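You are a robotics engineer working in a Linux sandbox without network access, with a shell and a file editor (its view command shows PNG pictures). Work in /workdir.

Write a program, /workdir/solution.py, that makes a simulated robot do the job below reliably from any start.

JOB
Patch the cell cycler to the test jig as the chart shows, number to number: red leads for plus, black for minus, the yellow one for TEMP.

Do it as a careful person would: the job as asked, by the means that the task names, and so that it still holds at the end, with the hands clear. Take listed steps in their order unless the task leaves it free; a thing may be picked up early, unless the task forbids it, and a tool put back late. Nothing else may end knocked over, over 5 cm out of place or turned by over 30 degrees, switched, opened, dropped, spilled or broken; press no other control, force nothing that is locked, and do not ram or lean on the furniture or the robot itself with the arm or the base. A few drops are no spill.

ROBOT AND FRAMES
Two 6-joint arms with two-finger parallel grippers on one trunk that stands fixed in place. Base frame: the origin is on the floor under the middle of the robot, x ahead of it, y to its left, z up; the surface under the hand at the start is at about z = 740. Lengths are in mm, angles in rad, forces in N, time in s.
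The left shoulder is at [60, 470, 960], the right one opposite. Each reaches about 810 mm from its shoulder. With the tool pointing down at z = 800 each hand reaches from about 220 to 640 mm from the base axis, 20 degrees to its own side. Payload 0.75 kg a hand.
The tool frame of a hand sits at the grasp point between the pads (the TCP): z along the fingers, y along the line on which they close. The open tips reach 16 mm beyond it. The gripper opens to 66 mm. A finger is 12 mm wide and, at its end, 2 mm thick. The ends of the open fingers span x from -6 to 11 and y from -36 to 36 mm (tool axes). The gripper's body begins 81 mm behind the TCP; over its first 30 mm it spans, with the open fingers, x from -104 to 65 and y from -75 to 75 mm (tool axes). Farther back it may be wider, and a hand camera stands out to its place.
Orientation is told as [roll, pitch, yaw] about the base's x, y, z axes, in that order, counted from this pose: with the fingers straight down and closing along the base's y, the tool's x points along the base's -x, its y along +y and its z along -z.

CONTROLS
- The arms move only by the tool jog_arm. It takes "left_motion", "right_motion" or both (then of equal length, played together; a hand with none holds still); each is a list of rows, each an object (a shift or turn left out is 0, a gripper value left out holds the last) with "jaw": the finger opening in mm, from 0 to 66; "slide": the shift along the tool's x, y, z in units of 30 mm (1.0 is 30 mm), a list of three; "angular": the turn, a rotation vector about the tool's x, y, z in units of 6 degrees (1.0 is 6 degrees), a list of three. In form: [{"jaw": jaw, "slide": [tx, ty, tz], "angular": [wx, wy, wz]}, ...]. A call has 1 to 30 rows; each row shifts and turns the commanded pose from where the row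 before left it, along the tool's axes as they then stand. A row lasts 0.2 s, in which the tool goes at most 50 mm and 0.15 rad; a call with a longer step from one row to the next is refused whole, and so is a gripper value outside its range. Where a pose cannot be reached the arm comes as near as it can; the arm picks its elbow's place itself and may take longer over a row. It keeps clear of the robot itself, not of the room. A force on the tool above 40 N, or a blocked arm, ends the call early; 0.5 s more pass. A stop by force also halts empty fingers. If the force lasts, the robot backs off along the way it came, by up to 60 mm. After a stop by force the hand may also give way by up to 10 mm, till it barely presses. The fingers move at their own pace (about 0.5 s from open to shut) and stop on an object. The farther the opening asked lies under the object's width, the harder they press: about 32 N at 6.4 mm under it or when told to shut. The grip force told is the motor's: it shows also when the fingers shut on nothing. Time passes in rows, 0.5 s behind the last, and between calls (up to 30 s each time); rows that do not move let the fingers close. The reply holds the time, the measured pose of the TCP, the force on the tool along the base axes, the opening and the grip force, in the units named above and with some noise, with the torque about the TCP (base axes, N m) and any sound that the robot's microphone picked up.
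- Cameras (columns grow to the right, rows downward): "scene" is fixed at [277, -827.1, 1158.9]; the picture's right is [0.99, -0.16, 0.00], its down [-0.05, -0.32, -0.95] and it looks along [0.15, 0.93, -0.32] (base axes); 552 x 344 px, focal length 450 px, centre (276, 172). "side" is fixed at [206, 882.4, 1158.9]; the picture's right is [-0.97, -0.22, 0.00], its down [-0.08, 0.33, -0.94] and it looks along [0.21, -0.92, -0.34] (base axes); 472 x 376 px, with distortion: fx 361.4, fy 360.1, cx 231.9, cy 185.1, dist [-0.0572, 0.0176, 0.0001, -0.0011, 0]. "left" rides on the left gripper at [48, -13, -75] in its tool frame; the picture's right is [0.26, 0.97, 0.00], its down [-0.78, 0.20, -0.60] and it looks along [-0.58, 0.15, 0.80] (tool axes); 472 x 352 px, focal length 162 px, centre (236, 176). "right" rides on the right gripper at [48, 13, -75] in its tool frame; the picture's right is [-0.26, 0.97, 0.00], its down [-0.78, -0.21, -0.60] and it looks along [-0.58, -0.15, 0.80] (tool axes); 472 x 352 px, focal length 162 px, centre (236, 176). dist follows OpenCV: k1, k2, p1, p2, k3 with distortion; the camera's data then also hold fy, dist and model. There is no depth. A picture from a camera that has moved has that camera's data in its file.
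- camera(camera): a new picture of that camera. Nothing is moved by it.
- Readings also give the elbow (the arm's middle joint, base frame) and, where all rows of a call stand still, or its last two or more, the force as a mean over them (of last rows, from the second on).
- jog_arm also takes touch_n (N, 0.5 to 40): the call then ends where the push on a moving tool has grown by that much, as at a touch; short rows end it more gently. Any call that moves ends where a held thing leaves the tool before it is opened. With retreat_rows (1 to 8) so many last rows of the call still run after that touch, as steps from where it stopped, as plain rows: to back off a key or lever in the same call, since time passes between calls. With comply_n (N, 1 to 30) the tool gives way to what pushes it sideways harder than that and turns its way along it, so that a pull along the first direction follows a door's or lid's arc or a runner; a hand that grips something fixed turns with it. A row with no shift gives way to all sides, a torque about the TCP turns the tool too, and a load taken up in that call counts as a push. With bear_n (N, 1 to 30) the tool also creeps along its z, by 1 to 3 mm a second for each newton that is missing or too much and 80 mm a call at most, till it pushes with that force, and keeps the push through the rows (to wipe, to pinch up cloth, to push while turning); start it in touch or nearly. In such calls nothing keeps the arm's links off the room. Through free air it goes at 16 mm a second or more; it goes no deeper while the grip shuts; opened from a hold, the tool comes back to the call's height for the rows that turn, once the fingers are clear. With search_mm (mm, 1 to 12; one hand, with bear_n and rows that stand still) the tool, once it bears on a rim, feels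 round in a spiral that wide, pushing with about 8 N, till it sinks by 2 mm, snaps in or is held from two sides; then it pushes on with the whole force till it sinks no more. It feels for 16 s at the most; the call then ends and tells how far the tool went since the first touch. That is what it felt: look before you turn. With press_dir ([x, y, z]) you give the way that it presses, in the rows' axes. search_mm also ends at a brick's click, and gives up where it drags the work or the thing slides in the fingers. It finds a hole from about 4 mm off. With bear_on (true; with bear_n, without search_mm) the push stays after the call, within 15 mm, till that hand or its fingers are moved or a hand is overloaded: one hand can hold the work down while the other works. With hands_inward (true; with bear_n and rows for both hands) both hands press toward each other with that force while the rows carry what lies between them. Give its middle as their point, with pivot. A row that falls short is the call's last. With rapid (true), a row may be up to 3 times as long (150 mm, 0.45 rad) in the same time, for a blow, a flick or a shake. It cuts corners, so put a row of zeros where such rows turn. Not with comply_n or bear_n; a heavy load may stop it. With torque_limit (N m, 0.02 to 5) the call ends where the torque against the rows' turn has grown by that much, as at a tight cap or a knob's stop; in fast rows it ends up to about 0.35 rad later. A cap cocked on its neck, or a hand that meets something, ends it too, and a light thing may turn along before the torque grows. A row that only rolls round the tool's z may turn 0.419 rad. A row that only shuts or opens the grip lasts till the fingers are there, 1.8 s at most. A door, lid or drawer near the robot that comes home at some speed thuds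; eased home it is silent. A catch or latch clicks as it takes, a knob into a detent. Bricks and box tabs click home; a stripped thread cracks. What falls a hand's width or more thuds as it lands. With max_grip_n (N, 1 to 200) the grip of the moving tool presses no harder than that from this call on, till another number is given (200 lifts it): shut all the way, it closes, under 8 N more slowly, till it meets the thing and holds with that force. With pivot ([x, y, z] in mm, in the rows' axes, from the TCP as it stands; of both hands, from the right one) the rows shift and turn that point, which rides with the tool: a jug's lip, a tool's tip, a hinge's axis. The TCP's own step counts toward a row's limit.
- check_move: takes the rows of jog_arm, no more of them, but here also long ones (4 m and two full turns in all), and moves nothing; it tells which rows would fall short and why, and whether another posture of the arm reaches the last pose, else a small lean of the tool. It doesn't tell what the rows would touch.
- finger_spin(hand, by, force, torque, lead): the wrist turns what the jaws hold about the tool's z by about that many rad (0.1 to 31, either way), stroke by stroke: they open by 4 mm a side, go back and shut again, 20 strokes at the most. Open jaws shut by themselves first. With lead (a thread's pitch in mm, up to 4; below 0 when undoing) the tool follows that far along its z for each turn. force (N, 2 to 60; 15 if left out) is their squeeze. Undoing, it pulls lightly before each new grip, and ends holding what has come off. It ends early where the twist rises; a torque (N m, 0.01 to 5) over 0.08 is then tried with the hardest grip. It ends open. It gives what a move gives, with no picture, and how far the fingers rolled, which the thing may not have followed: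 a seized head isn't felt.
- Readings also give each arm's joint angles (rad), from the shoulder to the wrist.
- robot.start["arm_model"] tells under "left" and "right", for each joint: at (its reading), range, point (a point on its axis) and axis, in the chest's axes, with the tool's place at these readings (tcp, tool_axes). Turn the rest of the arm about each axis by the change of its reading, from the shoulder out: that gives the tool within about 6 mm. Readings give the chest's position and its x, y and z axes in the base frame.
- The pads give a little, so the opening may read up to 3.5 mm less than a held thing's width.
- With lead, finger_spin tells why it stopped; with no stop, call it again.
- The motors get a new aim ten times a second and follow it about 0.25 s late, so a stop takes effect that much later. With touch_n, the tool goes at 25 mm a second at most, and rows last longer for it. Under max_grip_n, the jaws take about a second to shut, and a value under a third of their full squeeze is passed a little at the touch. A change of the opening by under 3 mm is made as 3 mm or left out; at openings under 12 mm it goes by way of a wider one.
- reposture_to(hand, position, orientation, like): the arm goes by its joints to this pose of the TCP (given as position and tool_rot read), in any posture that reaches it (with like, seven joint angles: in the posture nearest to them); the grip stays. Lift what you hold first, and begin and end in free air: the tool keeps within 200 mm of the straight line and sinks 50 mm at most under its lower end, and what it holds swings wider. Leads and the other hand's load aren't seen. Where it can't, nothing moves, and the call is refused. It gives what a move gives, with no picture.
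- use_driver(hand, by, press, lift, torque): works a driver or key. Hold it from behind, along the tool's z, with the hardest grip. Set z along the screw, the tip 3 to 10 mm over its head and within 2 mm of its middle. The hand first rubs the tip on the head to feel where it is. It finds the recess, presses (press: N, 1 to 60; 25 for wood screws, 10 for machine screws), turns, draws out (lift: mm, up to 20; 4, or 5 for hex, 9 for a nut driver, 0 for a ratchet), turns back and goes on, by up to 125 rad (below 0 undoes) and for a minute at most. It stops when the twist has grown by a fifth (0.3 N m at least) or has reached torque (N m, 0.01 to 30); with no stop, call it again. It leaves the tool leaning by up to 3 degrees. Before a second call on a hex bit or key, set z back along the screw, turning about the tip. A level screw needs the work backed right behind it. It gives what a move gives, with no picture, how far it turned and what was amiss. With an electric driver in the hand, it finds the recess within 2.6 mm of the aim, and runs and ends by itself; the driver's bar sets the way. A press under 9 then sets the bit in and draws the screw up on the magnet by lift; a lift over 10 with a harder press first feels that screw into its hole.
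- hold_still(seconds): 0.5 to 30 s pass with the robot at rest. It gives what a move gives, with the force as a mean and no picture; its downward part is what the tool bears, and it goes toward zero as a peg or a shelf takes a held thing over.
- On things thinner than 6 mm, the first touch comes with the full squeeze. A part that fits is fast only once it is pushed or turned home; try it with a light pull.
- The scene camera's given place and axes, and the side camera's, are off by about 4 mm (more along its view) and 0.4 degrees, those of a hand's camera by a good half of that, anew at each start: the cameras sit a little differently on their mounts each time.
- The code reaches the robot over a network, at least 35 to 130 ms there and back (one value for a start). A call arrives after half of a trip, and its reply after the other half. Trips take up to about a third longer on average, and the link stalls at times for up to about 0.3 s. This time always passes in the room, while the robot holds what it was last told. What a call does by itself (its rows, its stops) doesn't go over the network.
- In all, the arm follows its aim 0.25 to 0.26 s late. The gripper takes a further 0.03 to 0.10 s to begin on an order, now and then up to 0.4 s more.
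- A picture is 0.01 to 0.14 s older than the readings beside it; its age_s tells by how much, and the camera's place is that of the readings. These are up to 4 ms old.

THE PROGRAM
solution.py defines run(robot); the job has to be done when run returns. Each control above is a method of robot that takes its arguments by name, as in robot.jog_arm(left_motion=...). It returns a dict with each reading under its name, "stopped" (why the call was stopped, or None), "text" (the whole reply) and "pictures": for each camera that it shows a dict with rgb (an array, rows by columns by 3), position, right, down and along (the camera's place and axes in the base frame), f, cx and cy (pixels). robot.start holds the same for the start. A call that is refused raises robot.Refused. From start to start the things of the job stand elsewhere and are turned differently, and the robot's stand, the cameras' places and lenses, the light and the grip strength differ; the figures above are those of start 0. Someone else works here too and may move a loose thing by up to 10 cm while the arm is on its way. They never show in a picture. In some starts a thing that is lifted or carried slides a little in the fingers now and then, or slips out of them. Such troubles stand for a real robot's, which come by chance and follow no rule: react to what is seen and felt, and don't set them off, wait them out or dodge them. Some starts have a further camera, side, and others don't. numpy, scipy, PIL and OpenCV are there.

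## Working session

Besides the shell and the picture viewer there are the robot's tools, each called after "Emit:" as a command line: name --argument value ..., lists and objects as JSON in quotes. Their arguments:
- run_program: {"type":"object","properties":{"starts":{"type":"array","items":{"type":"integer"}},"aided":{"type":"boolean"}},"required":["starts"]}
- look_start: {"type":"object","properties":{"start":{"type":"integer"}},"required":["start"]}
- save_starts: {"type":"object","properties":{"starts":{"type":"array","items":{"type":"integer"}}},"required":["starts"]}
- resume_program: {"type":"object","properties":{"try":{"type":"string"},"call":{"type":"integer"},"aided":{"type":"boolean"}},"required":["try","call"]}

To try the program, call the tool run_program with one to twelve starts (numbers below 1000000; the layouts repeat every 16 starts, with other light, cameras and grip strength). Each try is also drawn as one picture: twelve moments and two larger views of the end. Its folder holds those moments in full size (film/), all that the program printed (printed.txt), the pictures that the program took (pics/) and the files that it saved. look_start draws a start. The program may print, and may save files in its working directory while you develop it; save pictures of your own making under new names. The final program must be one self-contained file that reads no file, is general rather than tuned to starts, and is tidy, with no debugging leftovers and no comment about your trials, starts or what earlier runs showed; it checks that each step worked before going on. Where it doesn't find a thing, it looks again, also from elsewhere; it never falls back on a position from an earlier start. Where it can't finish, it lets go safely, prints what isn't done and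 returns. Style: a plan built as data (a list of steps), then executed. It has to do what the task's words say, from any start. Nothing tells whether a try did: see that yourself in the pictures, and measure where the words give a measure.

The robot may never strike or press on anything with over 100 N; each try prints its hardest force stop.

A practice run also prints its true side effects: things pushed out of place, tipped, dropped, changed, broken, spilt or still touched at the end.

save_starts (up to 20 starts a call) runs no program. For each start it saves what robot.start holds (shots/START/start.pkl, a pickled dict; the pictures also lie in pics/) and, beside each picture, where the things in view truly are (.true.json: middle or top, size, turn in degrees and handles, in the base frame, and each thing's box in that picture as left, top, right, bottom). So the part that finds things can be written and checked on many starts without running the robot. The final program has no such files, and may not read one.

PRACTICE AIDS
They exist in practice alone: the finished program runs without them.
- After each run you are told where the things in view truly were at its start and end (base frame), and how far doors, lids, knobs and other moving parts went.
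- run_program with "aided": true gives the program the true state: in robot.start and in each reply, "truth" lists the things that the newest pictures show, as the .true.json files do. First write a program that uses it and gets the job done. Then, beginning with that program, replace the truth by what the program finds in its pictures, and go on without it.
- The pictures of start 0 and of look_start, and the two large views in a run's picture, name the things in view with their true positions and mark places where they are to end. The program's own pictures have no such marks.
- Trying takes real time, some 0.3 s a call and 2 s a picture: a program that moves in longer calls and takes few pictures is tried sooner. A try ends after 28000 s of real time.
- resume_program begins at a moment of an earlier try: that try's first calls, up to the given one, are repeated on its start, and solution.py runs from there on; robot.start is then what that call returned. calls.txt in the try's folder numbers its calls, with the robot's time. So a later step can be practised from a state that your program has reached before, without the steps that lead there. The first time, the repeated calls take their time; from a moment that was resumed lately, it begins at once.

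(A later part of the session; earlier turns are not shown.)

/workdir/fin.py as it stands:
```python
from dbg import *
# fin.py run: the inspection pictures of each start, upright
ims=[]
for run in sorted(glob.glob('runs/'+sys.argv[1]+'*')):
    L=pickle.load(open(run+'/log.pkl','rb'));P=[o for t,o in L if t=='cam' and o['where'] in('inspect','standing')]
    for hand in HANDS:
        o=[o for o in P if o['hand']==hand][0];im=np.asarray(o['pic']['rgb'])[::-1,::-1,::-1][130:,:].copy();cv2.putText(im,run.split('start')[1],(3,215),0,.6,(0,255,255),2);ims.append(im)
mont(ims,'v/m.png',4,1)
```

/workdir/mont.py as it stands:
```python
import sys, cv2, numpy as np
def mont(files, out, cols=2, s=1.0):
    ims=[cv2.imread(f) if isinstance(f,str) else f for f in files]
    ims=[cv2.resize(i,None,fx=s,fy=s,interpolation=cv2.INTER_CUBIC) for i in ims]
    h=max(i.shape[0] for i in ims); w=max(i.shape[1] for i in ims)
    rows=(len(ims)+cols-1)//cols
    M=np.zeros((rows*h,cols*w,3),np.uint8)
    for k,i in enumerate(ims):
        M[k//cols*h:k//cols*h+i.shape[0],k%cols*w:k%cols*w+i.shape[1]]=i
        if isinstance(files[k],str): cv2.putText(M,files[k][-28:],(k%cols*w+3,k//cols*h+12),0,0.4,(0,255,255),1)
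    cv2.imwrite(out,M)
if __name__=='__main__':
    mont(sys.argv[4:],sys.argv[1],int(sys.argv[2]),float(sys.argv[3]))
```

```bash
cd /workdir && cat src/50_job.py
```

```text
# ---------------------------------------------------------------- the steps

HELD_AXIS = np.array([np.cos(TILT), 0, np.sin(TILT)])
HELD_DEPTH = np.cross(HELD_AXIS, Y)
HELD_CENTRE = -GRIP * HELD_AXIS + 3.5 * HELD_DEPTH
HANDOVER = np.array([350., 10., 935.])       # where the free plug of a raised lead hangs
FAULTS = 2                                   # so many failures with one grip, and the plug is taken anew
LOOKOUTS = [('left', 335, 200), ('right', 335, -110), ('left', 260, 130), ('right', 260, -170),
            ('left', 390, 270), ('right', 390, -220)]
# Ways to take a lying plug: turn against it, tilt and cost. Held without tilt, it has to be taken anew.
PICKS = [(askew, TILT, abs(askew)) for askew in (0, .12, -.12, .24, -.24)] + [(0, 0, .2), (np.pi, 0, .2)]
HANDOVER_VIEWS = [(.1, .1), (.75, .3), (.45, .7), (-.2, .5), (1.1, .6)]     # yaw and dip of the hand
PUSHES = [(0, (16, 21)), (0, (21, 25)), (2.5, (18, 23)), (-2.5, (18, 23)), (1, (22, 27)), (-1.5, (22, 27))]


class Job:
    """The left hand serves the cycler and the right one the jig; each step takes the sockets' name."""

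    def __init__(self, robot):
        self.world = World(robot.start)
        self.arms = left, right = [Arm(robot, self.world, hand) for hand in HANDS]
        left.other, right.other = right, left
        self.box = dict(zip(self.arms, BOXES))
        self.seated, self.tried = set(), []

    @property
    def holders(self):
        return [arm for arm in self.arms if arm.plug]

    def parked(self, arm):
        return np.array([330, 40 - 290 * arm.inward, 930]), plugging(0)

    def pin_down(self, arm, yaw):
        return plugging(yaw * arm.inward) @ turn(np.pi * Z * (arm.plug.axis[0] < 0))

    def abreast(self, arm):
        return np.array([380, 10 - 120 * arm.inward, 950]), self.pin_down(arm, .3)

    def aloft(self, arm):
        return HANDOVER + [-10, -35 * arm.inward, 330], self.pin_down(arm, .5)

    def below(self, arm):
        """Under the raised hand and a little behind it, so that the cable runs in front of the gripper."""
        return HANDOVER + [-30, -10 * arm.inward, 45], self.pin_down(arm, .4)

    def overlooking(self, arm, offset):
        return self.world.box(self.box[arm])[0] + offset, plugging(.3 * arm.inward) @ turn(.6 * Y)

    def over(self, arm, name, offset):
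        """The tool's pose that has the held plug upright and its tip at this offset from a socket."""
        socket = self.world.socket(self.box[arm], name)
        x, y, _ = socket - arm.chain.shoulder
        R = plugging(np.arctan2(y, x) - .4 * arm.inward) @ turn(np.clip(np.cross(arm.plug.axis, HELD_AXIS), -.1, .1))
        return socket + offset - R @ arm.plug.at(PIN_TIP), R

    def offset(self, arm, name):
        return arm.tip - self.world.socket(self.box[arm], name)

    def shown(self, view, box):
        """How many sockets of a box a picture shows where they are expected."""
        return sum(view.rims[box, name] > .4 for name in SOCKETS)

    # ---- finding the boxes

    def survey(self, _):
        """Find both boxes, and calibrate each arm on their sockets from several sides."""
        for arm in self.arms:
            arm.note(arm.reposture(arm.q))
            arm.move([330, -300 * arm.inward, 1000], jaw=66)
        for arm, y in zip(self.arms, (170, -100)):
            seen = 0
            for x, inward, z, yaw, tilt in ((490, 50, 920, .2, TILT), (470, -40, 880, -.5, TILT - .15),
                                            (480, 110, 880, .4, TILT), (470, 0, 980, 0, TILT),
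                                            (520, -70, 940, -.2, TILT - .3), (420, 0, 920, 0, TILT)):
                if seen < 3 or self.box[arm] not in self.world.found:
                    arm.travel([x, y + inward * arm.inward, z], picking(yaw * arm.inward, tilt))
                    view = arm.look(find=True)
                    seen += any(self.shown(view, box) > 3 for box in BOXES)
            arm.travel(*self.parked(arm))
            if not seen or self.box[arm] not in self.world.found:
                raise Mishap(f'the {self.box[arm]} is not in sight')

    def sight_boxes(self):
        """Look from above for boxes that are no longer where they were."""
        for back, aside in ((110, 0), (170, 50), (70, -50)):
            move({arm: self.overlooking(arm, [-back, aside, 150]) for arm in self.arms})
            for arm, box in self.box.items():
                state, cov = self.world.state.copy(), self.world.cov.copy()
                self.world.search_box(box, arm.look())
                if self.shown(arm.look(), box) < 5:
                    self.world.state, self.world.cov = state, cov
                    break
            else:
                return
        raise Mishap(f'the {box} is not in sight')

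    # ---- taking a lead by one plug

    def take_lead(self, name):
        if self.holders:
            return
        for look, (hand, x, y) in enumerate(LOOKOUTS):
            arm = self.arms[HANDS.index(hand)]
            arm.travel([x, y, 880], picking(0))
            arm.jaw(66)
            plugs = arm.look().lying_plugs(COLOUR[name], TABLE, self.world.on_table)
            ways = [(self.merit(arm, plug, plugs) - cost, plug, askew, tilt) for plug in plugs
                    for askew, tilt, cost in PICKS if self.can_pick(arm, plug, askew, tilt)
                    and (look > 1 or tilt and self.inner(arm, plug, plugs) and not self.misses(plug))]
            if ways:
                return self.pick(arm, *max(ways, key=lambda way: way[0])[1:])
            arm.travel(*self.parked(arm))
        raise Mishap(f'no {COLOUR[name]} lead is in sight and reach')

    def can_pick(self, arm, plug, askew, tilt):
        under_hand = plug.centre + [[-60, 0, 0], [-130, 50, 0], [-130, -50, 0]] @ turn(plug.yaw * Z).T
        return (plug.centre[1] * arm.inward < 70 and np.cos(plug.yaw + askew) > -.1
                and (not tilt or plug.centre[0] > 280 and self.world.beside_boxes(under_hand).all())
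                and all(arm.reaches(plug.at(GRIP) + z * Z, picking(plug.yaw + askew, tilt)) for z in (5, 130)))

    def inner(self, arm, plug, plugs):
        """Taken by its inner plug, a lead later arches away from the sockets instead of sagging onto them."""
        beside = plug.centre - 33 * arm.inward * np.cross(Z, plug.axis)
        return any(norm(other.centre - beside) < 20 for other in plugs)

    def misses(self, plug):
        return sum(norm(plug.centre - place) < 12 for place in self.tried)

    def merit(self, arm, plug, plugs):
        return plug.score + .5 * self.inner(arm, plug, plugs) - .7 * self.misses(plug) - abs(plug.centre[1] - 40) / 1000

    def pick(self, arm, plug, askew, tilt):
        def above(height):
            return plug.at(GRIP) + (11 - 2.8 * tilt + height) * Z, picking(plug.yaw + askew, tilt)

        self.tried.append(plug.centre)
        if norm(self.world.joints(arm.hand, *above(55)) - arm.q) > 2:
            arm.travel(*above(200))
        for height, radius in ((55, 25), (15, 8)):
            arm.move(*above(height), jaw=23)
            view = arm.look()
            found = view.lying_plugs(plug.colour, TABLE, lambda p: norm(p - plug.centre) < radius)
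            found = [other for other in found if other.axis @ plug.axis > .9]
            if not found:
                raise Mishap('the plug is not where it was seen')
            plug = min(found, key=lambda p: norm(p.centre - plug.centre))
        if view.crowded(plug) and self.misses(plug) < 2:
            raise Mishap('another lead lies against the plug')
        for height in (3, .5, -2, -4.5, -7):
            arm.move(*above(height))
            if arm.force[2] > 6:
                break
        arm.press(-2)
        self.grip(arm, plug)
        arm.plug.centre += (8.3 - arm.plug.centre @ HELD_DEPTH) * HELD_DEPTH
        arm.faults = 0 if tilt else FAULTS
        p = arm.pose[0]
        arm.move(p + 120 * Z)
        arm.travel([380, .5 * p[1] - 60 * arm.inward, 1150], picking(.5 * arm.inward, .8))

    def grip(self, arm, plug):
        held = plug.seen_from(*arm.pose)
        arm.jaw(0)
        if not 8.5 < arm.opening < 13:
            arm.jaw(25)
            raise Mishap('the fingers missed the plug')
        held.centre[1], held.axis = 0, unit(held.axis * [1, 0, 1])
        arm.plug, arm.faults = held, 0

    def check_grip(self, arm, view):
        """Measure how the plug sits in the fingers; a small tilt is mostly noise."""
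        held = arm.plug
        view.p, view.R = self.world.camera_in_tool(arm.hand)
        plug = max((view.measure(Plug(held.colour, held.at(slid), held.axis), (1.3, .1))
                    for slid in (-6, -4, -2.5, -1, .5, 2, 4, 6)),
                   key=lambda plug: view.fit(plug) - .015 * norm(plug.centre - held.centre))
        tilt = plug.axis @ HELD_DEPTH
        axis = unit(plug.axis - tilt / (1 + (tilt / .08) ** 2) * HELD_DEPTH)
        arm.plug = Plug(plug.colour, plug.at(GRIP) - GRIP * axis, axis, view.score(plug))
        if arm.opening < 8.5 or arm.plug.score < .45 or abs(tilt) > .3 or not 5 < plug.centre @ HELD_AXIS < 18:
            arm.faults += FAULTS
            raise Mishap('a plug has shifted in the fingers')

    # ---- taking its other plug as it hangs

    def take_other_end(self, name):
        if len(self.holders) == 2:
            return
        holder = self.holders[0]
        taker = holder.other
        holder.travel(*self.aloft(holder))
        plug = self.find_hanging(taker, COLOUR[name])
        R = self.facing(taker, plug)
        for back, reach in ((25, 8), (1, 5)):
            taker.move(plug.centre - R @ (HELD_CENTRE + back * HELD_DEPTH), R, jaw=44, step=15)
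            view = taker.look()
            plug = view.measure(view.follow(plug, reach), (4, .03))
            if plug.score < SEEN:
                raise Mishap('the hanging plug is not where it was seen')
        taker.settle(plug.centre - R @ HELD_CENTRE, R)
        self.grip(taker, plug)
        taker.move(*self.below(taker))

    def find_hanging(self, arm, colour):
        views, best = [], Plug(colour, HANDOVER, -Z)
        for yaw, dip in HANDOVER_VIEWS:
            R = plugging(yaw * arm.inward) @ turn(dip * Y)
            arm.move(HANDOVER - R @ (HELD_CENTRE + 55 * HELD_DEPTH), R, jaw=66)
            views.append(arm.look())
            best = max([best] + [hanging_plug([view, views[-1]], colour, HANDOVER) for view in views[:-1]],
                       key=lambda plug: plug.score)
            if best.score > .88:
                break
        if best.score < SEEN:
            raise Mishap('the hanging plug is not in sight')
        return best

    def facing(self, arm, plug):
        """Tool axes to take a hanging plug, with the wrist well bent and the gripper off the cable.
        Some of a sideways lean may be left for the closing fingers to right."""
        ways = []
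        for yaw, left in product(np.arange(-.4, 1, .1), (0, .35, .7, 1)):
            ahead, side, _ = turn(yaw * arm.inward * Z).T
            axis = unit(plug.axis - left * (plug.axis @ side) * side)
            R = turn(unit(np.cross(-Z, axis)) * np.arccos(-axis[2])) @ plugging(yaw * arm.inward)
            roll, bend, spin = self.world.joints(arm.hand, plug.centre, R)[3:]
            excess = np.maximum(0, [.5 - bend, abs(roll + .8) - 1, spin - 2.3, -axis @ ahead - .12]).sum()
            ways.append((abs(yaw - .4) + 2 * norm(axis - plug.axis) + 4 * excess, R))
        return min(ways, key=lambda way: way[0])[1]

    def regrip(self, name):
        """Let a plug that sits badly hang from the other hand, and take it anew."""
        for arm in self.arms:
            if arm.faults >= FAULTS:
                move({each: self.abreast(each) for each in self.arms})
                move({arm: self.below(arm), arm.other: self.aloft(arm.other)})
                self.withdraw(arm, 66)
                self.take_other_end(name)

    # ---- plugging in

    def carry(self, name):
        """Bring both plugs over their sockets, above the leads that are already in."""
        def bring(*offsets):
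            move({arm: self.over(arm, name, offset) for arm, offset in zip(self.arms, offsets)})

        bring([-110, 0, 70], [-130, 0, 95])
        if min(self.shown(arm.look(), box) for arm, box in self.box.items()) < 7:
            self.sight_boxes()
        bring([-15, 0, 60], [-15, 0, 85])
        bring([-12, 0, 14], [-12, 0, 14])
        for arm in self.arms:
            arm.gauge()

    def plug_in(self, name):
        for _ in range(3):
            loose = [arm for arm, box in self.box.items() if (box, name) not in self.seated]
            for arm in loose:
                self.enter(arm, name)
            if all([self.seat(arm, name) for arm in loose[::-1]]):
                return
        for arm in loose:
            arm.faults += (self.box[arm], name) not in self.seated
        raise Mishap('a plug does not go home')

    def enter(self, arm, name):
        arm.snapped = False
        for span in (3, 4.5, 6):
            view = arm.look()
            if self.shown(view, self.box[arm]) < 2:
                raise Mishap(f'the {self.box[arm]} is not where it was seen')
            self.check_grip(arm, view)
            if self.sweep(arm, name, span):
                return
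            self.draw_back(arm, name)
        arm.faults += 1
        raise Mishap(f'the pin did not find the hole in the {self.box[arm]}')

    def draw_back(self, arm, name):
        arm.move(arm.pose[0] + (10 - self.offset(arm, name)[2]) * Z, step=10)
        arm.move(*self.over(arm, name, [-12, 0, 9]), step=10)
        self.world.jostle(self.box[arm])

    def depth(self, arm, name):
        """How deep the pin is in its socket, from a new picture."""
        self.world.jostle(self.box[arm])
        arm.look()
        return -self.offset(arm, name)[2]

    def sweep(self, arm, name, span):
        """Wipe the pin to and fro, a little farther ahead each time, and sink it where it catches."""
        ahead = unit(self.over(arm, name, 0)[1] @ HELD_DEPTH * [1, 1, 0])
        arm.move(*self.over(arm, name, 2 * Z - span * ahead), step=10)
        far, levels, catches, stuck = -span, [0.], 0, 0
        for stroke in range(24):
            before = self.offset(arm, name)
            arm.wipe(far * ahead - before + min(before[2], 0) * Z, (-1) ** stroke * (3.5 + min(stuck, 4)))
            at, level = self.offset(arm, name), np.median(levels)
            slid = abs(np.cross(ahead, at - before)[2]) > 1.5
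            stuck = 0 if slid else stuck + 1
            if slid:
                levels.append(at[2])
            if slid or not stroke:
                stopped = at
            caught = at[2] < level - (1.1 if slid else .6) or stuck == 4
            if caught and abs(np.cross(ahead, at)[2]) < 3:
                far = (stopped + at) @ ahead / 2 - .7
                arm.bear(*self.over(arm, name, far * ahead + (at[2] - 2) * Z), 5 + catches)
                if self.depth(arm, name) + level > 2.7:
                    return True
                catches, stuck = catches + 1, 0
                far -= 1.5
            far += at[2] < .8 or stroke > 2
            if far > span + 1 or catches == 3:
                break
        return False

    def seat(self, arm, name):
        """Push the plug home till it snaps, from a little farther or nearer each time in case it
        stands aslant; if no snap was heard, try it with a light pull."""
        for shift, forces in PUSHES:
            at = self.offset(arm, name)
            if arm.snapped or not -13.5 < at[2] < -2 or norm(at[:2]) > 9:
                break
            p, R = self.over(arm, name, at[2] * Z)
            p += (PIN_TIP - GRIP) * (R @ arm.plug.axis) * [1, 1, 0]
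            arm.bear(p + shift * R @ HELD_DEPTH, R, 9)
            for force in forces:
                if not arm.snapped:
                    arm.press(force)
            if not arm.snapped:
                self.depth(arm, name)
        arm.press(2)
        if not arm.snapped:
            arm.move(arm.pose[0] + 8 * Z)
            if self.depth(arm, name) < 11.5:
                self.draw_back(arm, name)
                return False
        self.seated.add((self.box[arm], name))
        return True

    def let_go(self, _):
        for arm in self.arms:
            arm.plug, arm.trim = None, 0.
        jog({arm: [arm.aim] for arm in self.arms}, 26)
        for arm in self.arms:
            if arm.opening < 18:
                arm.jaw(30)
        move({arm: (arm.pose[0] - 50 * arm.pose[1][:, 2], arm.pose[1]) for arm in self.arms})
        move({arm: self.parked(arm) for arm in self.arms})

    # ---- after a mishap

    def recover(self, name):
        """Bring the hands back into free air with the plugs that they still hold."""
        for arm in self.arms:
            arm.trim = 0.
            arm.relax()
            if not arm.plug:
                self.withdraw(arm, max(26, min(arm.opening, 66)))
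        for arm in self.holders:
            at = self.offset(arm, name)
            if norm(at[:2]) < 20 and at[2] < -2:
                self.pull_out(arm, name)
        if self.holders:
            move({arm: (np.maximum(arm.pose[0], [0, -999, 920]), arm.pose[1]) for arm in self.holders})

    def withdraw(self, arm, opening):
        arm.jaw(opening)
        p, R = arm.pose
        arm.move(p - 70 * R[:, 2])
        arm.travel(*self.parked(arm))

    def pull_out(self, arm, name):
        for force in (12, 17, 21, 24, 27, 30) * 2:
            arm.press(-force)
            if self.offset(arm, name)[2] > 0:
                return self.seated.discard((self.box[arm], name))
        raise Mishap('the plug does not come out')

    def put_down(self, _):
        """Lay a lead that could not be plugged in back on the table."""
        for arm in self.holders:
            arm.travel(*self.abreast(arm))
        if self.holders:
            move({arm: (np.array([370, 40 - 100 * arm.inward, TABLE + 48]), arm.pose[1]) for arm in self.holders})
            self.let_go(None)

    # ---- the last look

    def inspect(self, _):
        """See that a plug of the right colour still stands in every socket."""
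        for arm, box in self.box.items():
            unseen = {(box, name) for name in SOCKETS} & self.seated
            for back, aside in ((100, -50), (100, 30), (130, -10), (85, -90), (85, 70)):
                if unseen:
                    arm.move(*self.overlooking(arm, [-back, aside, 110]), jaw=66)
                    view = arm.look()
                    unseen = {key for key in unseen if not view.stands(COLOUR[key[1]], self.world.socket(*key))}
            self.seated -= unseen
            arm.move(*self.parked(arm))
```

```bash
cd /workdir && cat src/60_plan.py; for d in runs/036*; do grep -c "All nine" $d/printed.txt; done | xargs; python fin.py 036
```

```text
# ---------------------------------------------------------------- the plan

ORDER = ('1+', '2+', '3+', '4+', 'TEMP', '4-', '3-', '2-', '1-')     # far row first
LEAD_STEPS = (Job.take_lead, Job.take_other_end, Job.regrip, Job.carry, Job.plug_in, Job.let_go)
PLAN = ([(Job.survey, 'survey')] + [(step, name) for name in ORDER for step in LEAD_STEPS]
        + [(Job.inspect, 'inspection')])
TRIES = 7


def remedy(job, name, mishaps):
    """The steps that take the place of a part of the plan in which something went wrong."""
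    if mishaps > TRIES + 2:
        return []
    if all((box, name) in job.seated for box in BOXES):
        return [(Job.recover, name)]
    if mishaps >= TRIES:
        return [(Job.recover, name), (Job.put_down, name)]
    return [(Job.recover, name)] + [step for step in PLAN if step[1] == name]


def run(robot):
    job, steps, mishaps = Job(robot), list(PLAN), Counter()
    while steps:
        step, name = steps.pop(0)
        try:
            step(job, name)
        except (Mishap, robot.Refused, np.linalg.LinAlgError) as mishap:
            print(f'{name}: {mishap}')
            mishaps[name] += 1
            stuck = mishaps[name] > TRIES + 2 or mishaps['survey'] >= TRIES
            steps = remedy(job, name, mishaps[name]) + [s for s in steps if s[1] != name and not stuck]
    if job.holders:
        with suppress(Mishap, robot.Refused):
            job.let_go(None)
    missing = [f'{name} of the {box}' for box, name in ALL_SOCKETS if (box, name) not in job.seated]
    print('Not done: no plug in ' + ', '.join(missing) if missing else 'All nine leads are plugged in.')
1 1 1 1 1 1 1 1 1 1 1 1
```

View /workdir/v/m.png

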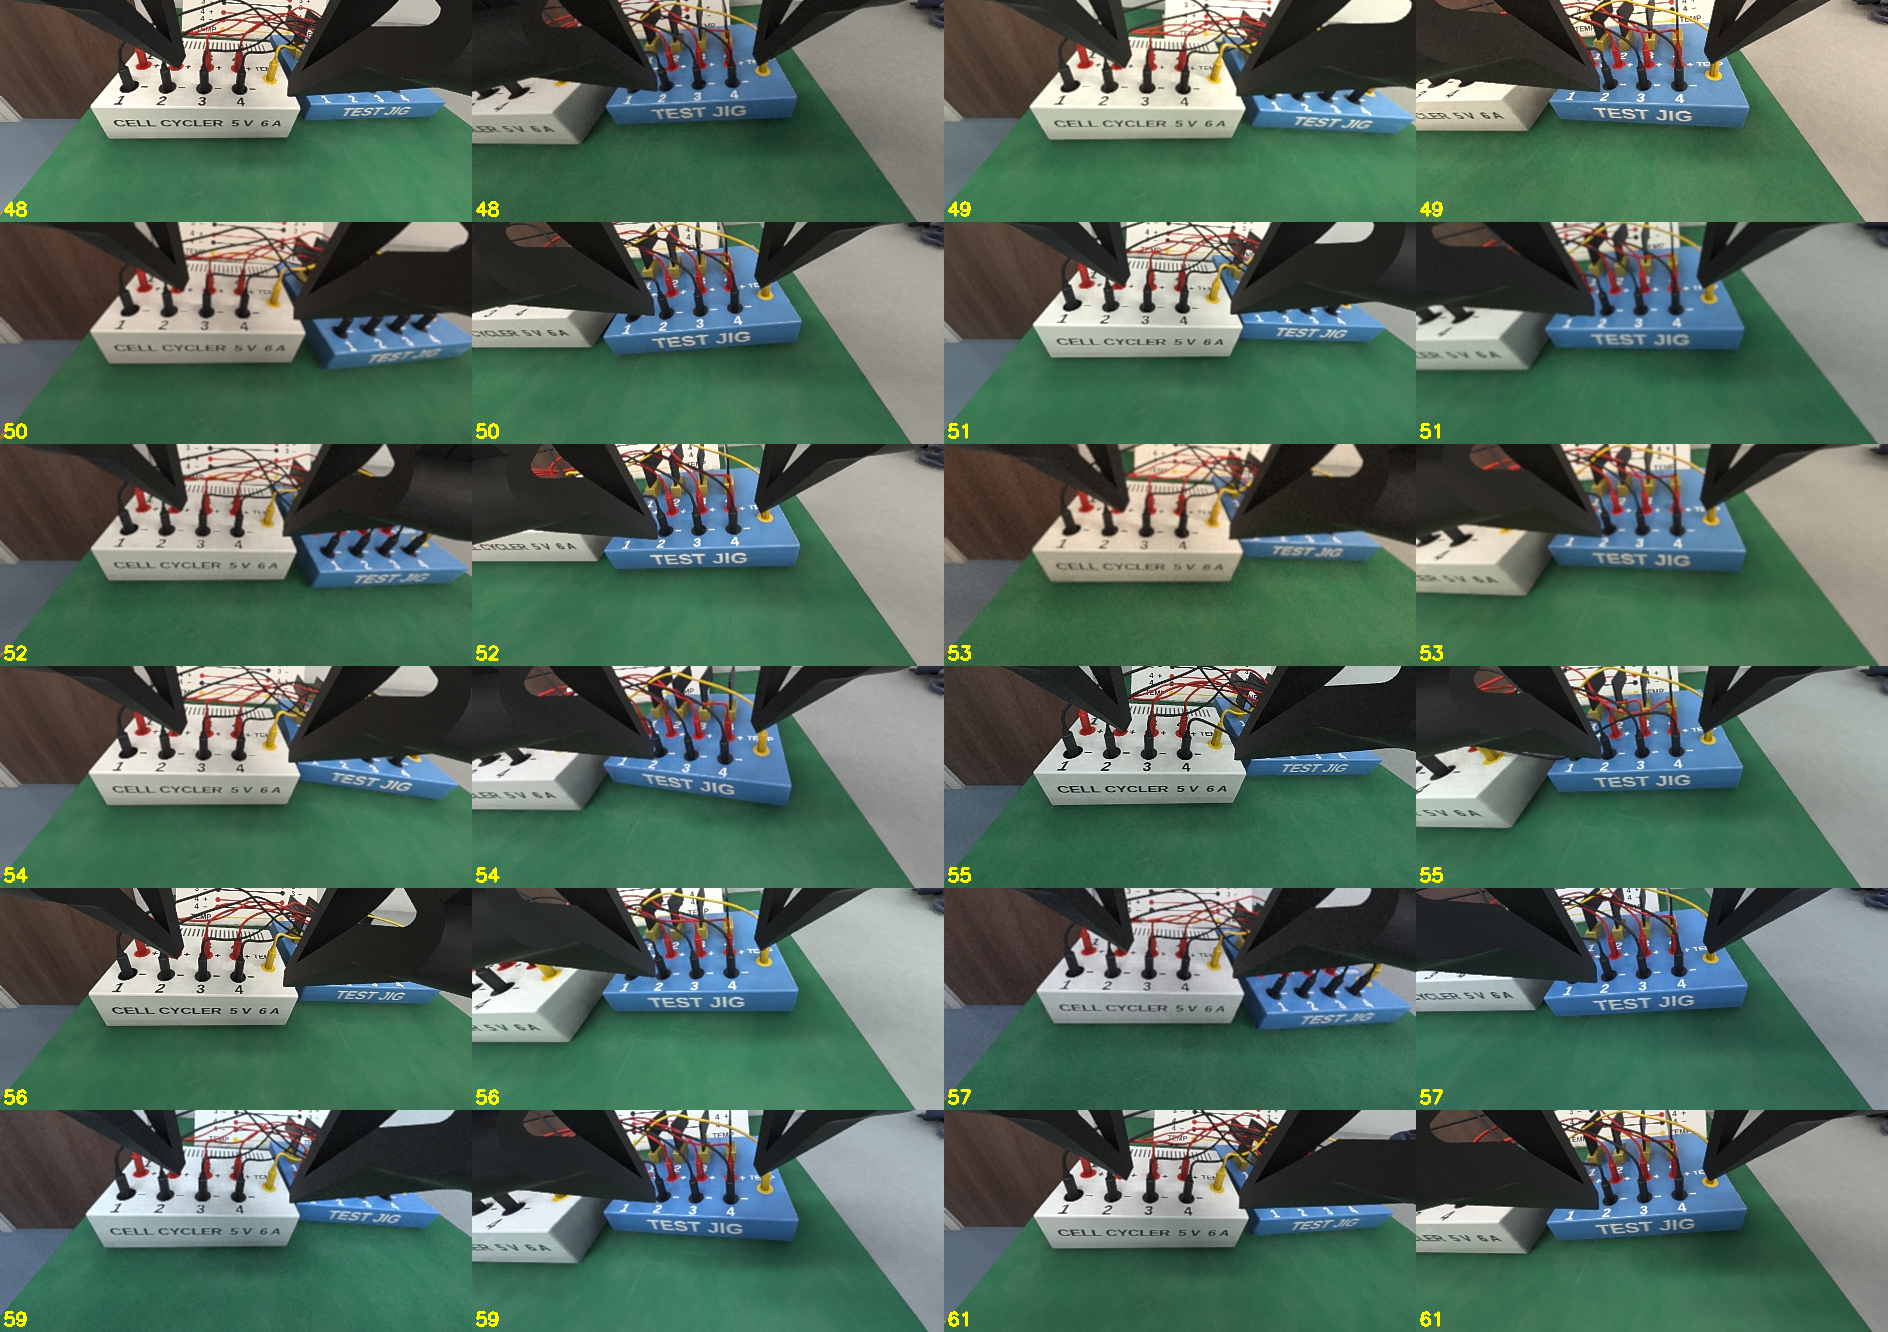

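View /workdir/start0/pics/000_scene.png

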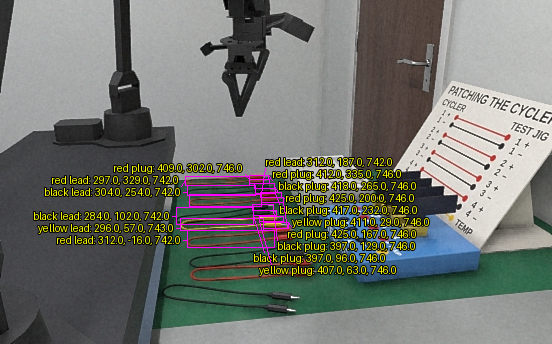

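```bash
cd /workdir && cp -r src old/src_036 && cat src/*.py > solution.py && python -c "import solution" && wc solution.py && grep -n "open(\|pickle\|import " solution.py; awk 'length>120' solution.py; grep -n -B3 -A1 '^# -----' solution.py; python -m pyflakes solution.py 2>&1 | head; python -m pycodestyle --max-line-length=120 solution.py 2>&1 | head
```

```text
 1354  8338 65660 solution.py
8:from collections import Counter
9:from contextlib import suppress
10:from itertools import product
12:import numpy as np
13:import cv2
14:from scipy.spatial.transform import Rotation
13-import cv2
14-from scipy.spatial.transform import Rotation
15-
16:# ---------------------------------------------------------------- geometry
17-
--
143-    return values.reshape(-1, *image.shape[2:])[:count].reshape(uv.shape[:-1] + image.shape[2:])
144-
145-
146:# ---------------------------------------------------------------- boxes and calibration
147-
--
430-        return dict(zip(ALL_SOCKETS, shown))
431-
432-
433:# ---------------------------------------------------------------- seeing plugs
434-
--
699-    centre = np.linalg.solve(sum(across), sum(A @ view.p for A, view in zip(across, views)))
700-    return Plug(colour, centre, -axis * np.sign(axis[2]), min(plug.score for plug in plugs))
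701-
702:# ---------------------------------------------------------------- moving the arms
703-
--
913-    return jog({arm: arm.aims(arm.line(p, R, count)) for arm, (p, R) in goals.items()}, jaw)
914-
915-
916:# ---------------------------------------------------------------- the steps
917-
--
1316-            arm.move(*self.parked(arm))
1317-
1318-
1319:# ---------------------------------------------------------------- the plan
1320-
python3.13: No module named pyflakes
python3.13: No module named pycodestyle
```

```bash
cd /workdir && echo >> src/30_plugs.py && cat src/*.py > solution.py && sed -n 698,705p solution.py && grep -n -B12 -A12 "MISHAP" runs/036_start61/printed.txt | cut -c1-220; sed -n 545,565p runs/036_start61/calls.txt | cut -c1-260; ls runs/036_start61 runs/036_start61/pics | head -30
```

```text
    across = [np.eye(3) - np.outer(ray, ray) for ray in rays]
    centre = np.linalg.solve(sum(across), sum(A @ view.p for A, view in zip(across, views)))
    return Plug(colour, centre, -axis * np.sign(axis[2]), min(plug.score for plug in plugs))


# ---------------------------------------------------------------- moving the arms

TILT = deg(33)                                               # of a held plug against the tool's x
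172-== 1- take_lead 524 525
173-  lying 528 []
174-  lying 534 [([395, -248, 746], 31, 1.01), ([378, -220, 746], 32, 0.95)]
175-  lying 536 [([378, -220, 746], 31, 0.92)]
176-  lying 538 [([378, -221, 746], 32, 0.87)]
177-  grip right (array([11.6,  0. , 10.3, -0. , -0. ]), 0.87) 10.4
178-== 1- take_other_end 543 544
179-  hang 547 [350.    3.9 938.8] [-0.1 -1.9] 1.13 [] 0.2
180-  follow 551 [344.6   5.9 935.2] [-5.4  2.  -3.6] [-0.  -1.6] 1.14
181-  follow 553 [338.3   8.1 937.7] [ 1.7 -0.2  0. ] [-1.5 -1. ] 1.22
182-  settle 554 [-1.3  0.   0.8]
183-
184:MISHAP 1- 556 557 1-: the fingers missed the plug
185-== 1- recover 558 559
186-== 1- take_lead 564 565
187-== 1- take_other_end 564 565
188-  hang 567 [356.3   4.6 937.5] [ 1.4 -1.2] 1.07 [] 0.3
189-  follow 571 [363.1   2.8 936.6] [ 6.9 -1.8 -0.9] [ 1.5 -0.7] 1.18
190-  follow 573 [352.1   6.4 935. ] [-4.5  1.7 -2.7] [ 1.1 -1.4] 1.28
191-  settle 575 [ 0.3 -0.4 -1.2]
192-  grip left (array([12.2,  0. ,  3.8,  0. , -0.3]), 1.28) 10.1
193-== 1- regrip 577 578
194-== 1- carry 577 578
195-== 1- plug_in 582 583
196-  check 583 left (array([ 9.6, -0.3,  9.1, -0.8, -6.2]), 0.72) 10.1 trim -2
545 891.4 s jog_arm
546 896.5 s jog_arm
547 896.5 s camera
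548 899.2 s jog_arm
549 899.3 s camera
550 901.8 s jog_arm
551 901.9 s camera
552 903.3 s jog_arm
553 903.4 s camera
554 904.7 s jog_arm
555 905.7 s jog_arm
556 906.7 s jog_arm
557 906.8 s camera
558 906.9 s camera
559 907.7 s reposture_to
560 908.5 s jog_arm
561 910.5 s jog_arm
562 914.1 s jog_arm
563 914.9 s reposture_to
564 916.1 s jog_arm
565 917.3 s jog_arm
runs/036_start61:
calls.txt
cp.pkl
film
film.png
joints.pkl
log.pkl
pics
printed.txt
solution.py

runs/036_start61/pics:
000_left.json
000_left.png
000_right.json
000_right.png
000_scene.json
000_scene.png
000_side.json
000_side.png
009_left.json
009_left.png
012_left.json
012_left.png
014_left.json
014_left.png
021_right.json
021_right.png
024_right.json
024_right.png
```

```bash
cd /workdir && ls runs/036_start61/pics | grep -E "^5[4-7].*png" | xargs; cd runs/036_start61/pics && python /workdir/mont.py /workdir/v/m.png 4 1 $(ls | grep -E "^5(4[5-9]|5[0-9]|7[0-5]).*png")
```

```text
542_left.png 543_right.png 546_left.png 552_left.png 553_right.png 562_right.png 578_left.png
```

View /workdir/v/m.png

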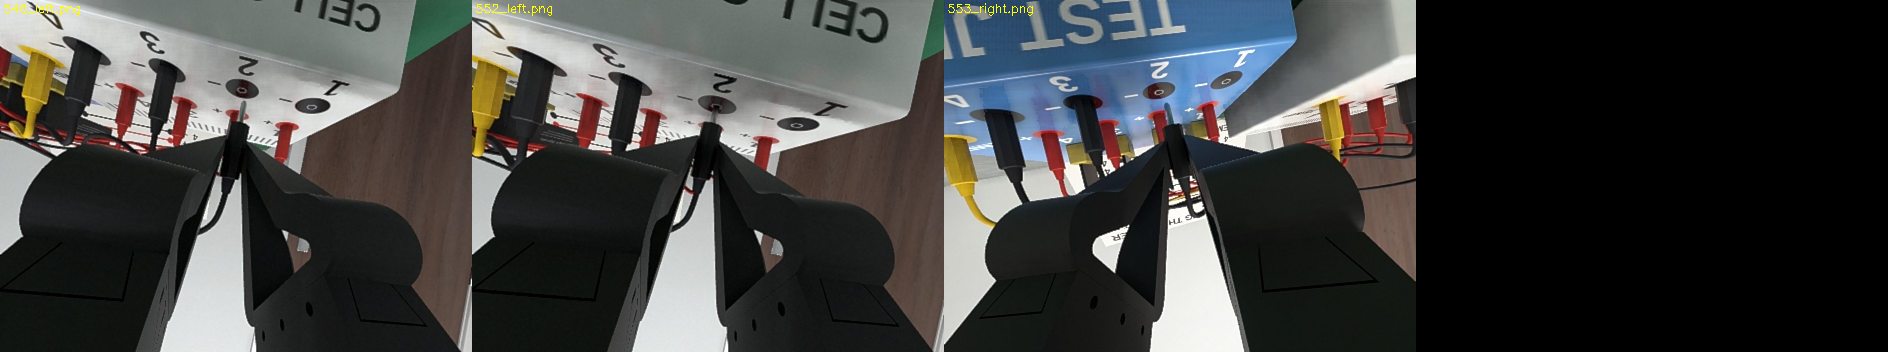

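```bash
cd /workdir/runs/036_start61/pics && ls | grep png | tail -32 | xargs; python /workdir/mont.py /workdir/v/m.png 4 1 $(ls | grep png | awk -F_ '$1>=596' | head -12)
```

```text
543_right.png 546_left.png 552_left.png 553_right.png 562_right.png 578_left.png 584_right.png 586_right.png 588_right.png 598_left.png 600_left.png 602_left.png 604_left.png 608_scene.png 609_side.png 618_left.png 620_left.png 622_left.png 624_left.png 630_left.png 631_right.png 634_left.png 638_left.png 639_right.png 646_right.png 653_left.png 662_left.png 664_left.png 667_right.png 669_right.png 671_scene.png 672_side.png
```

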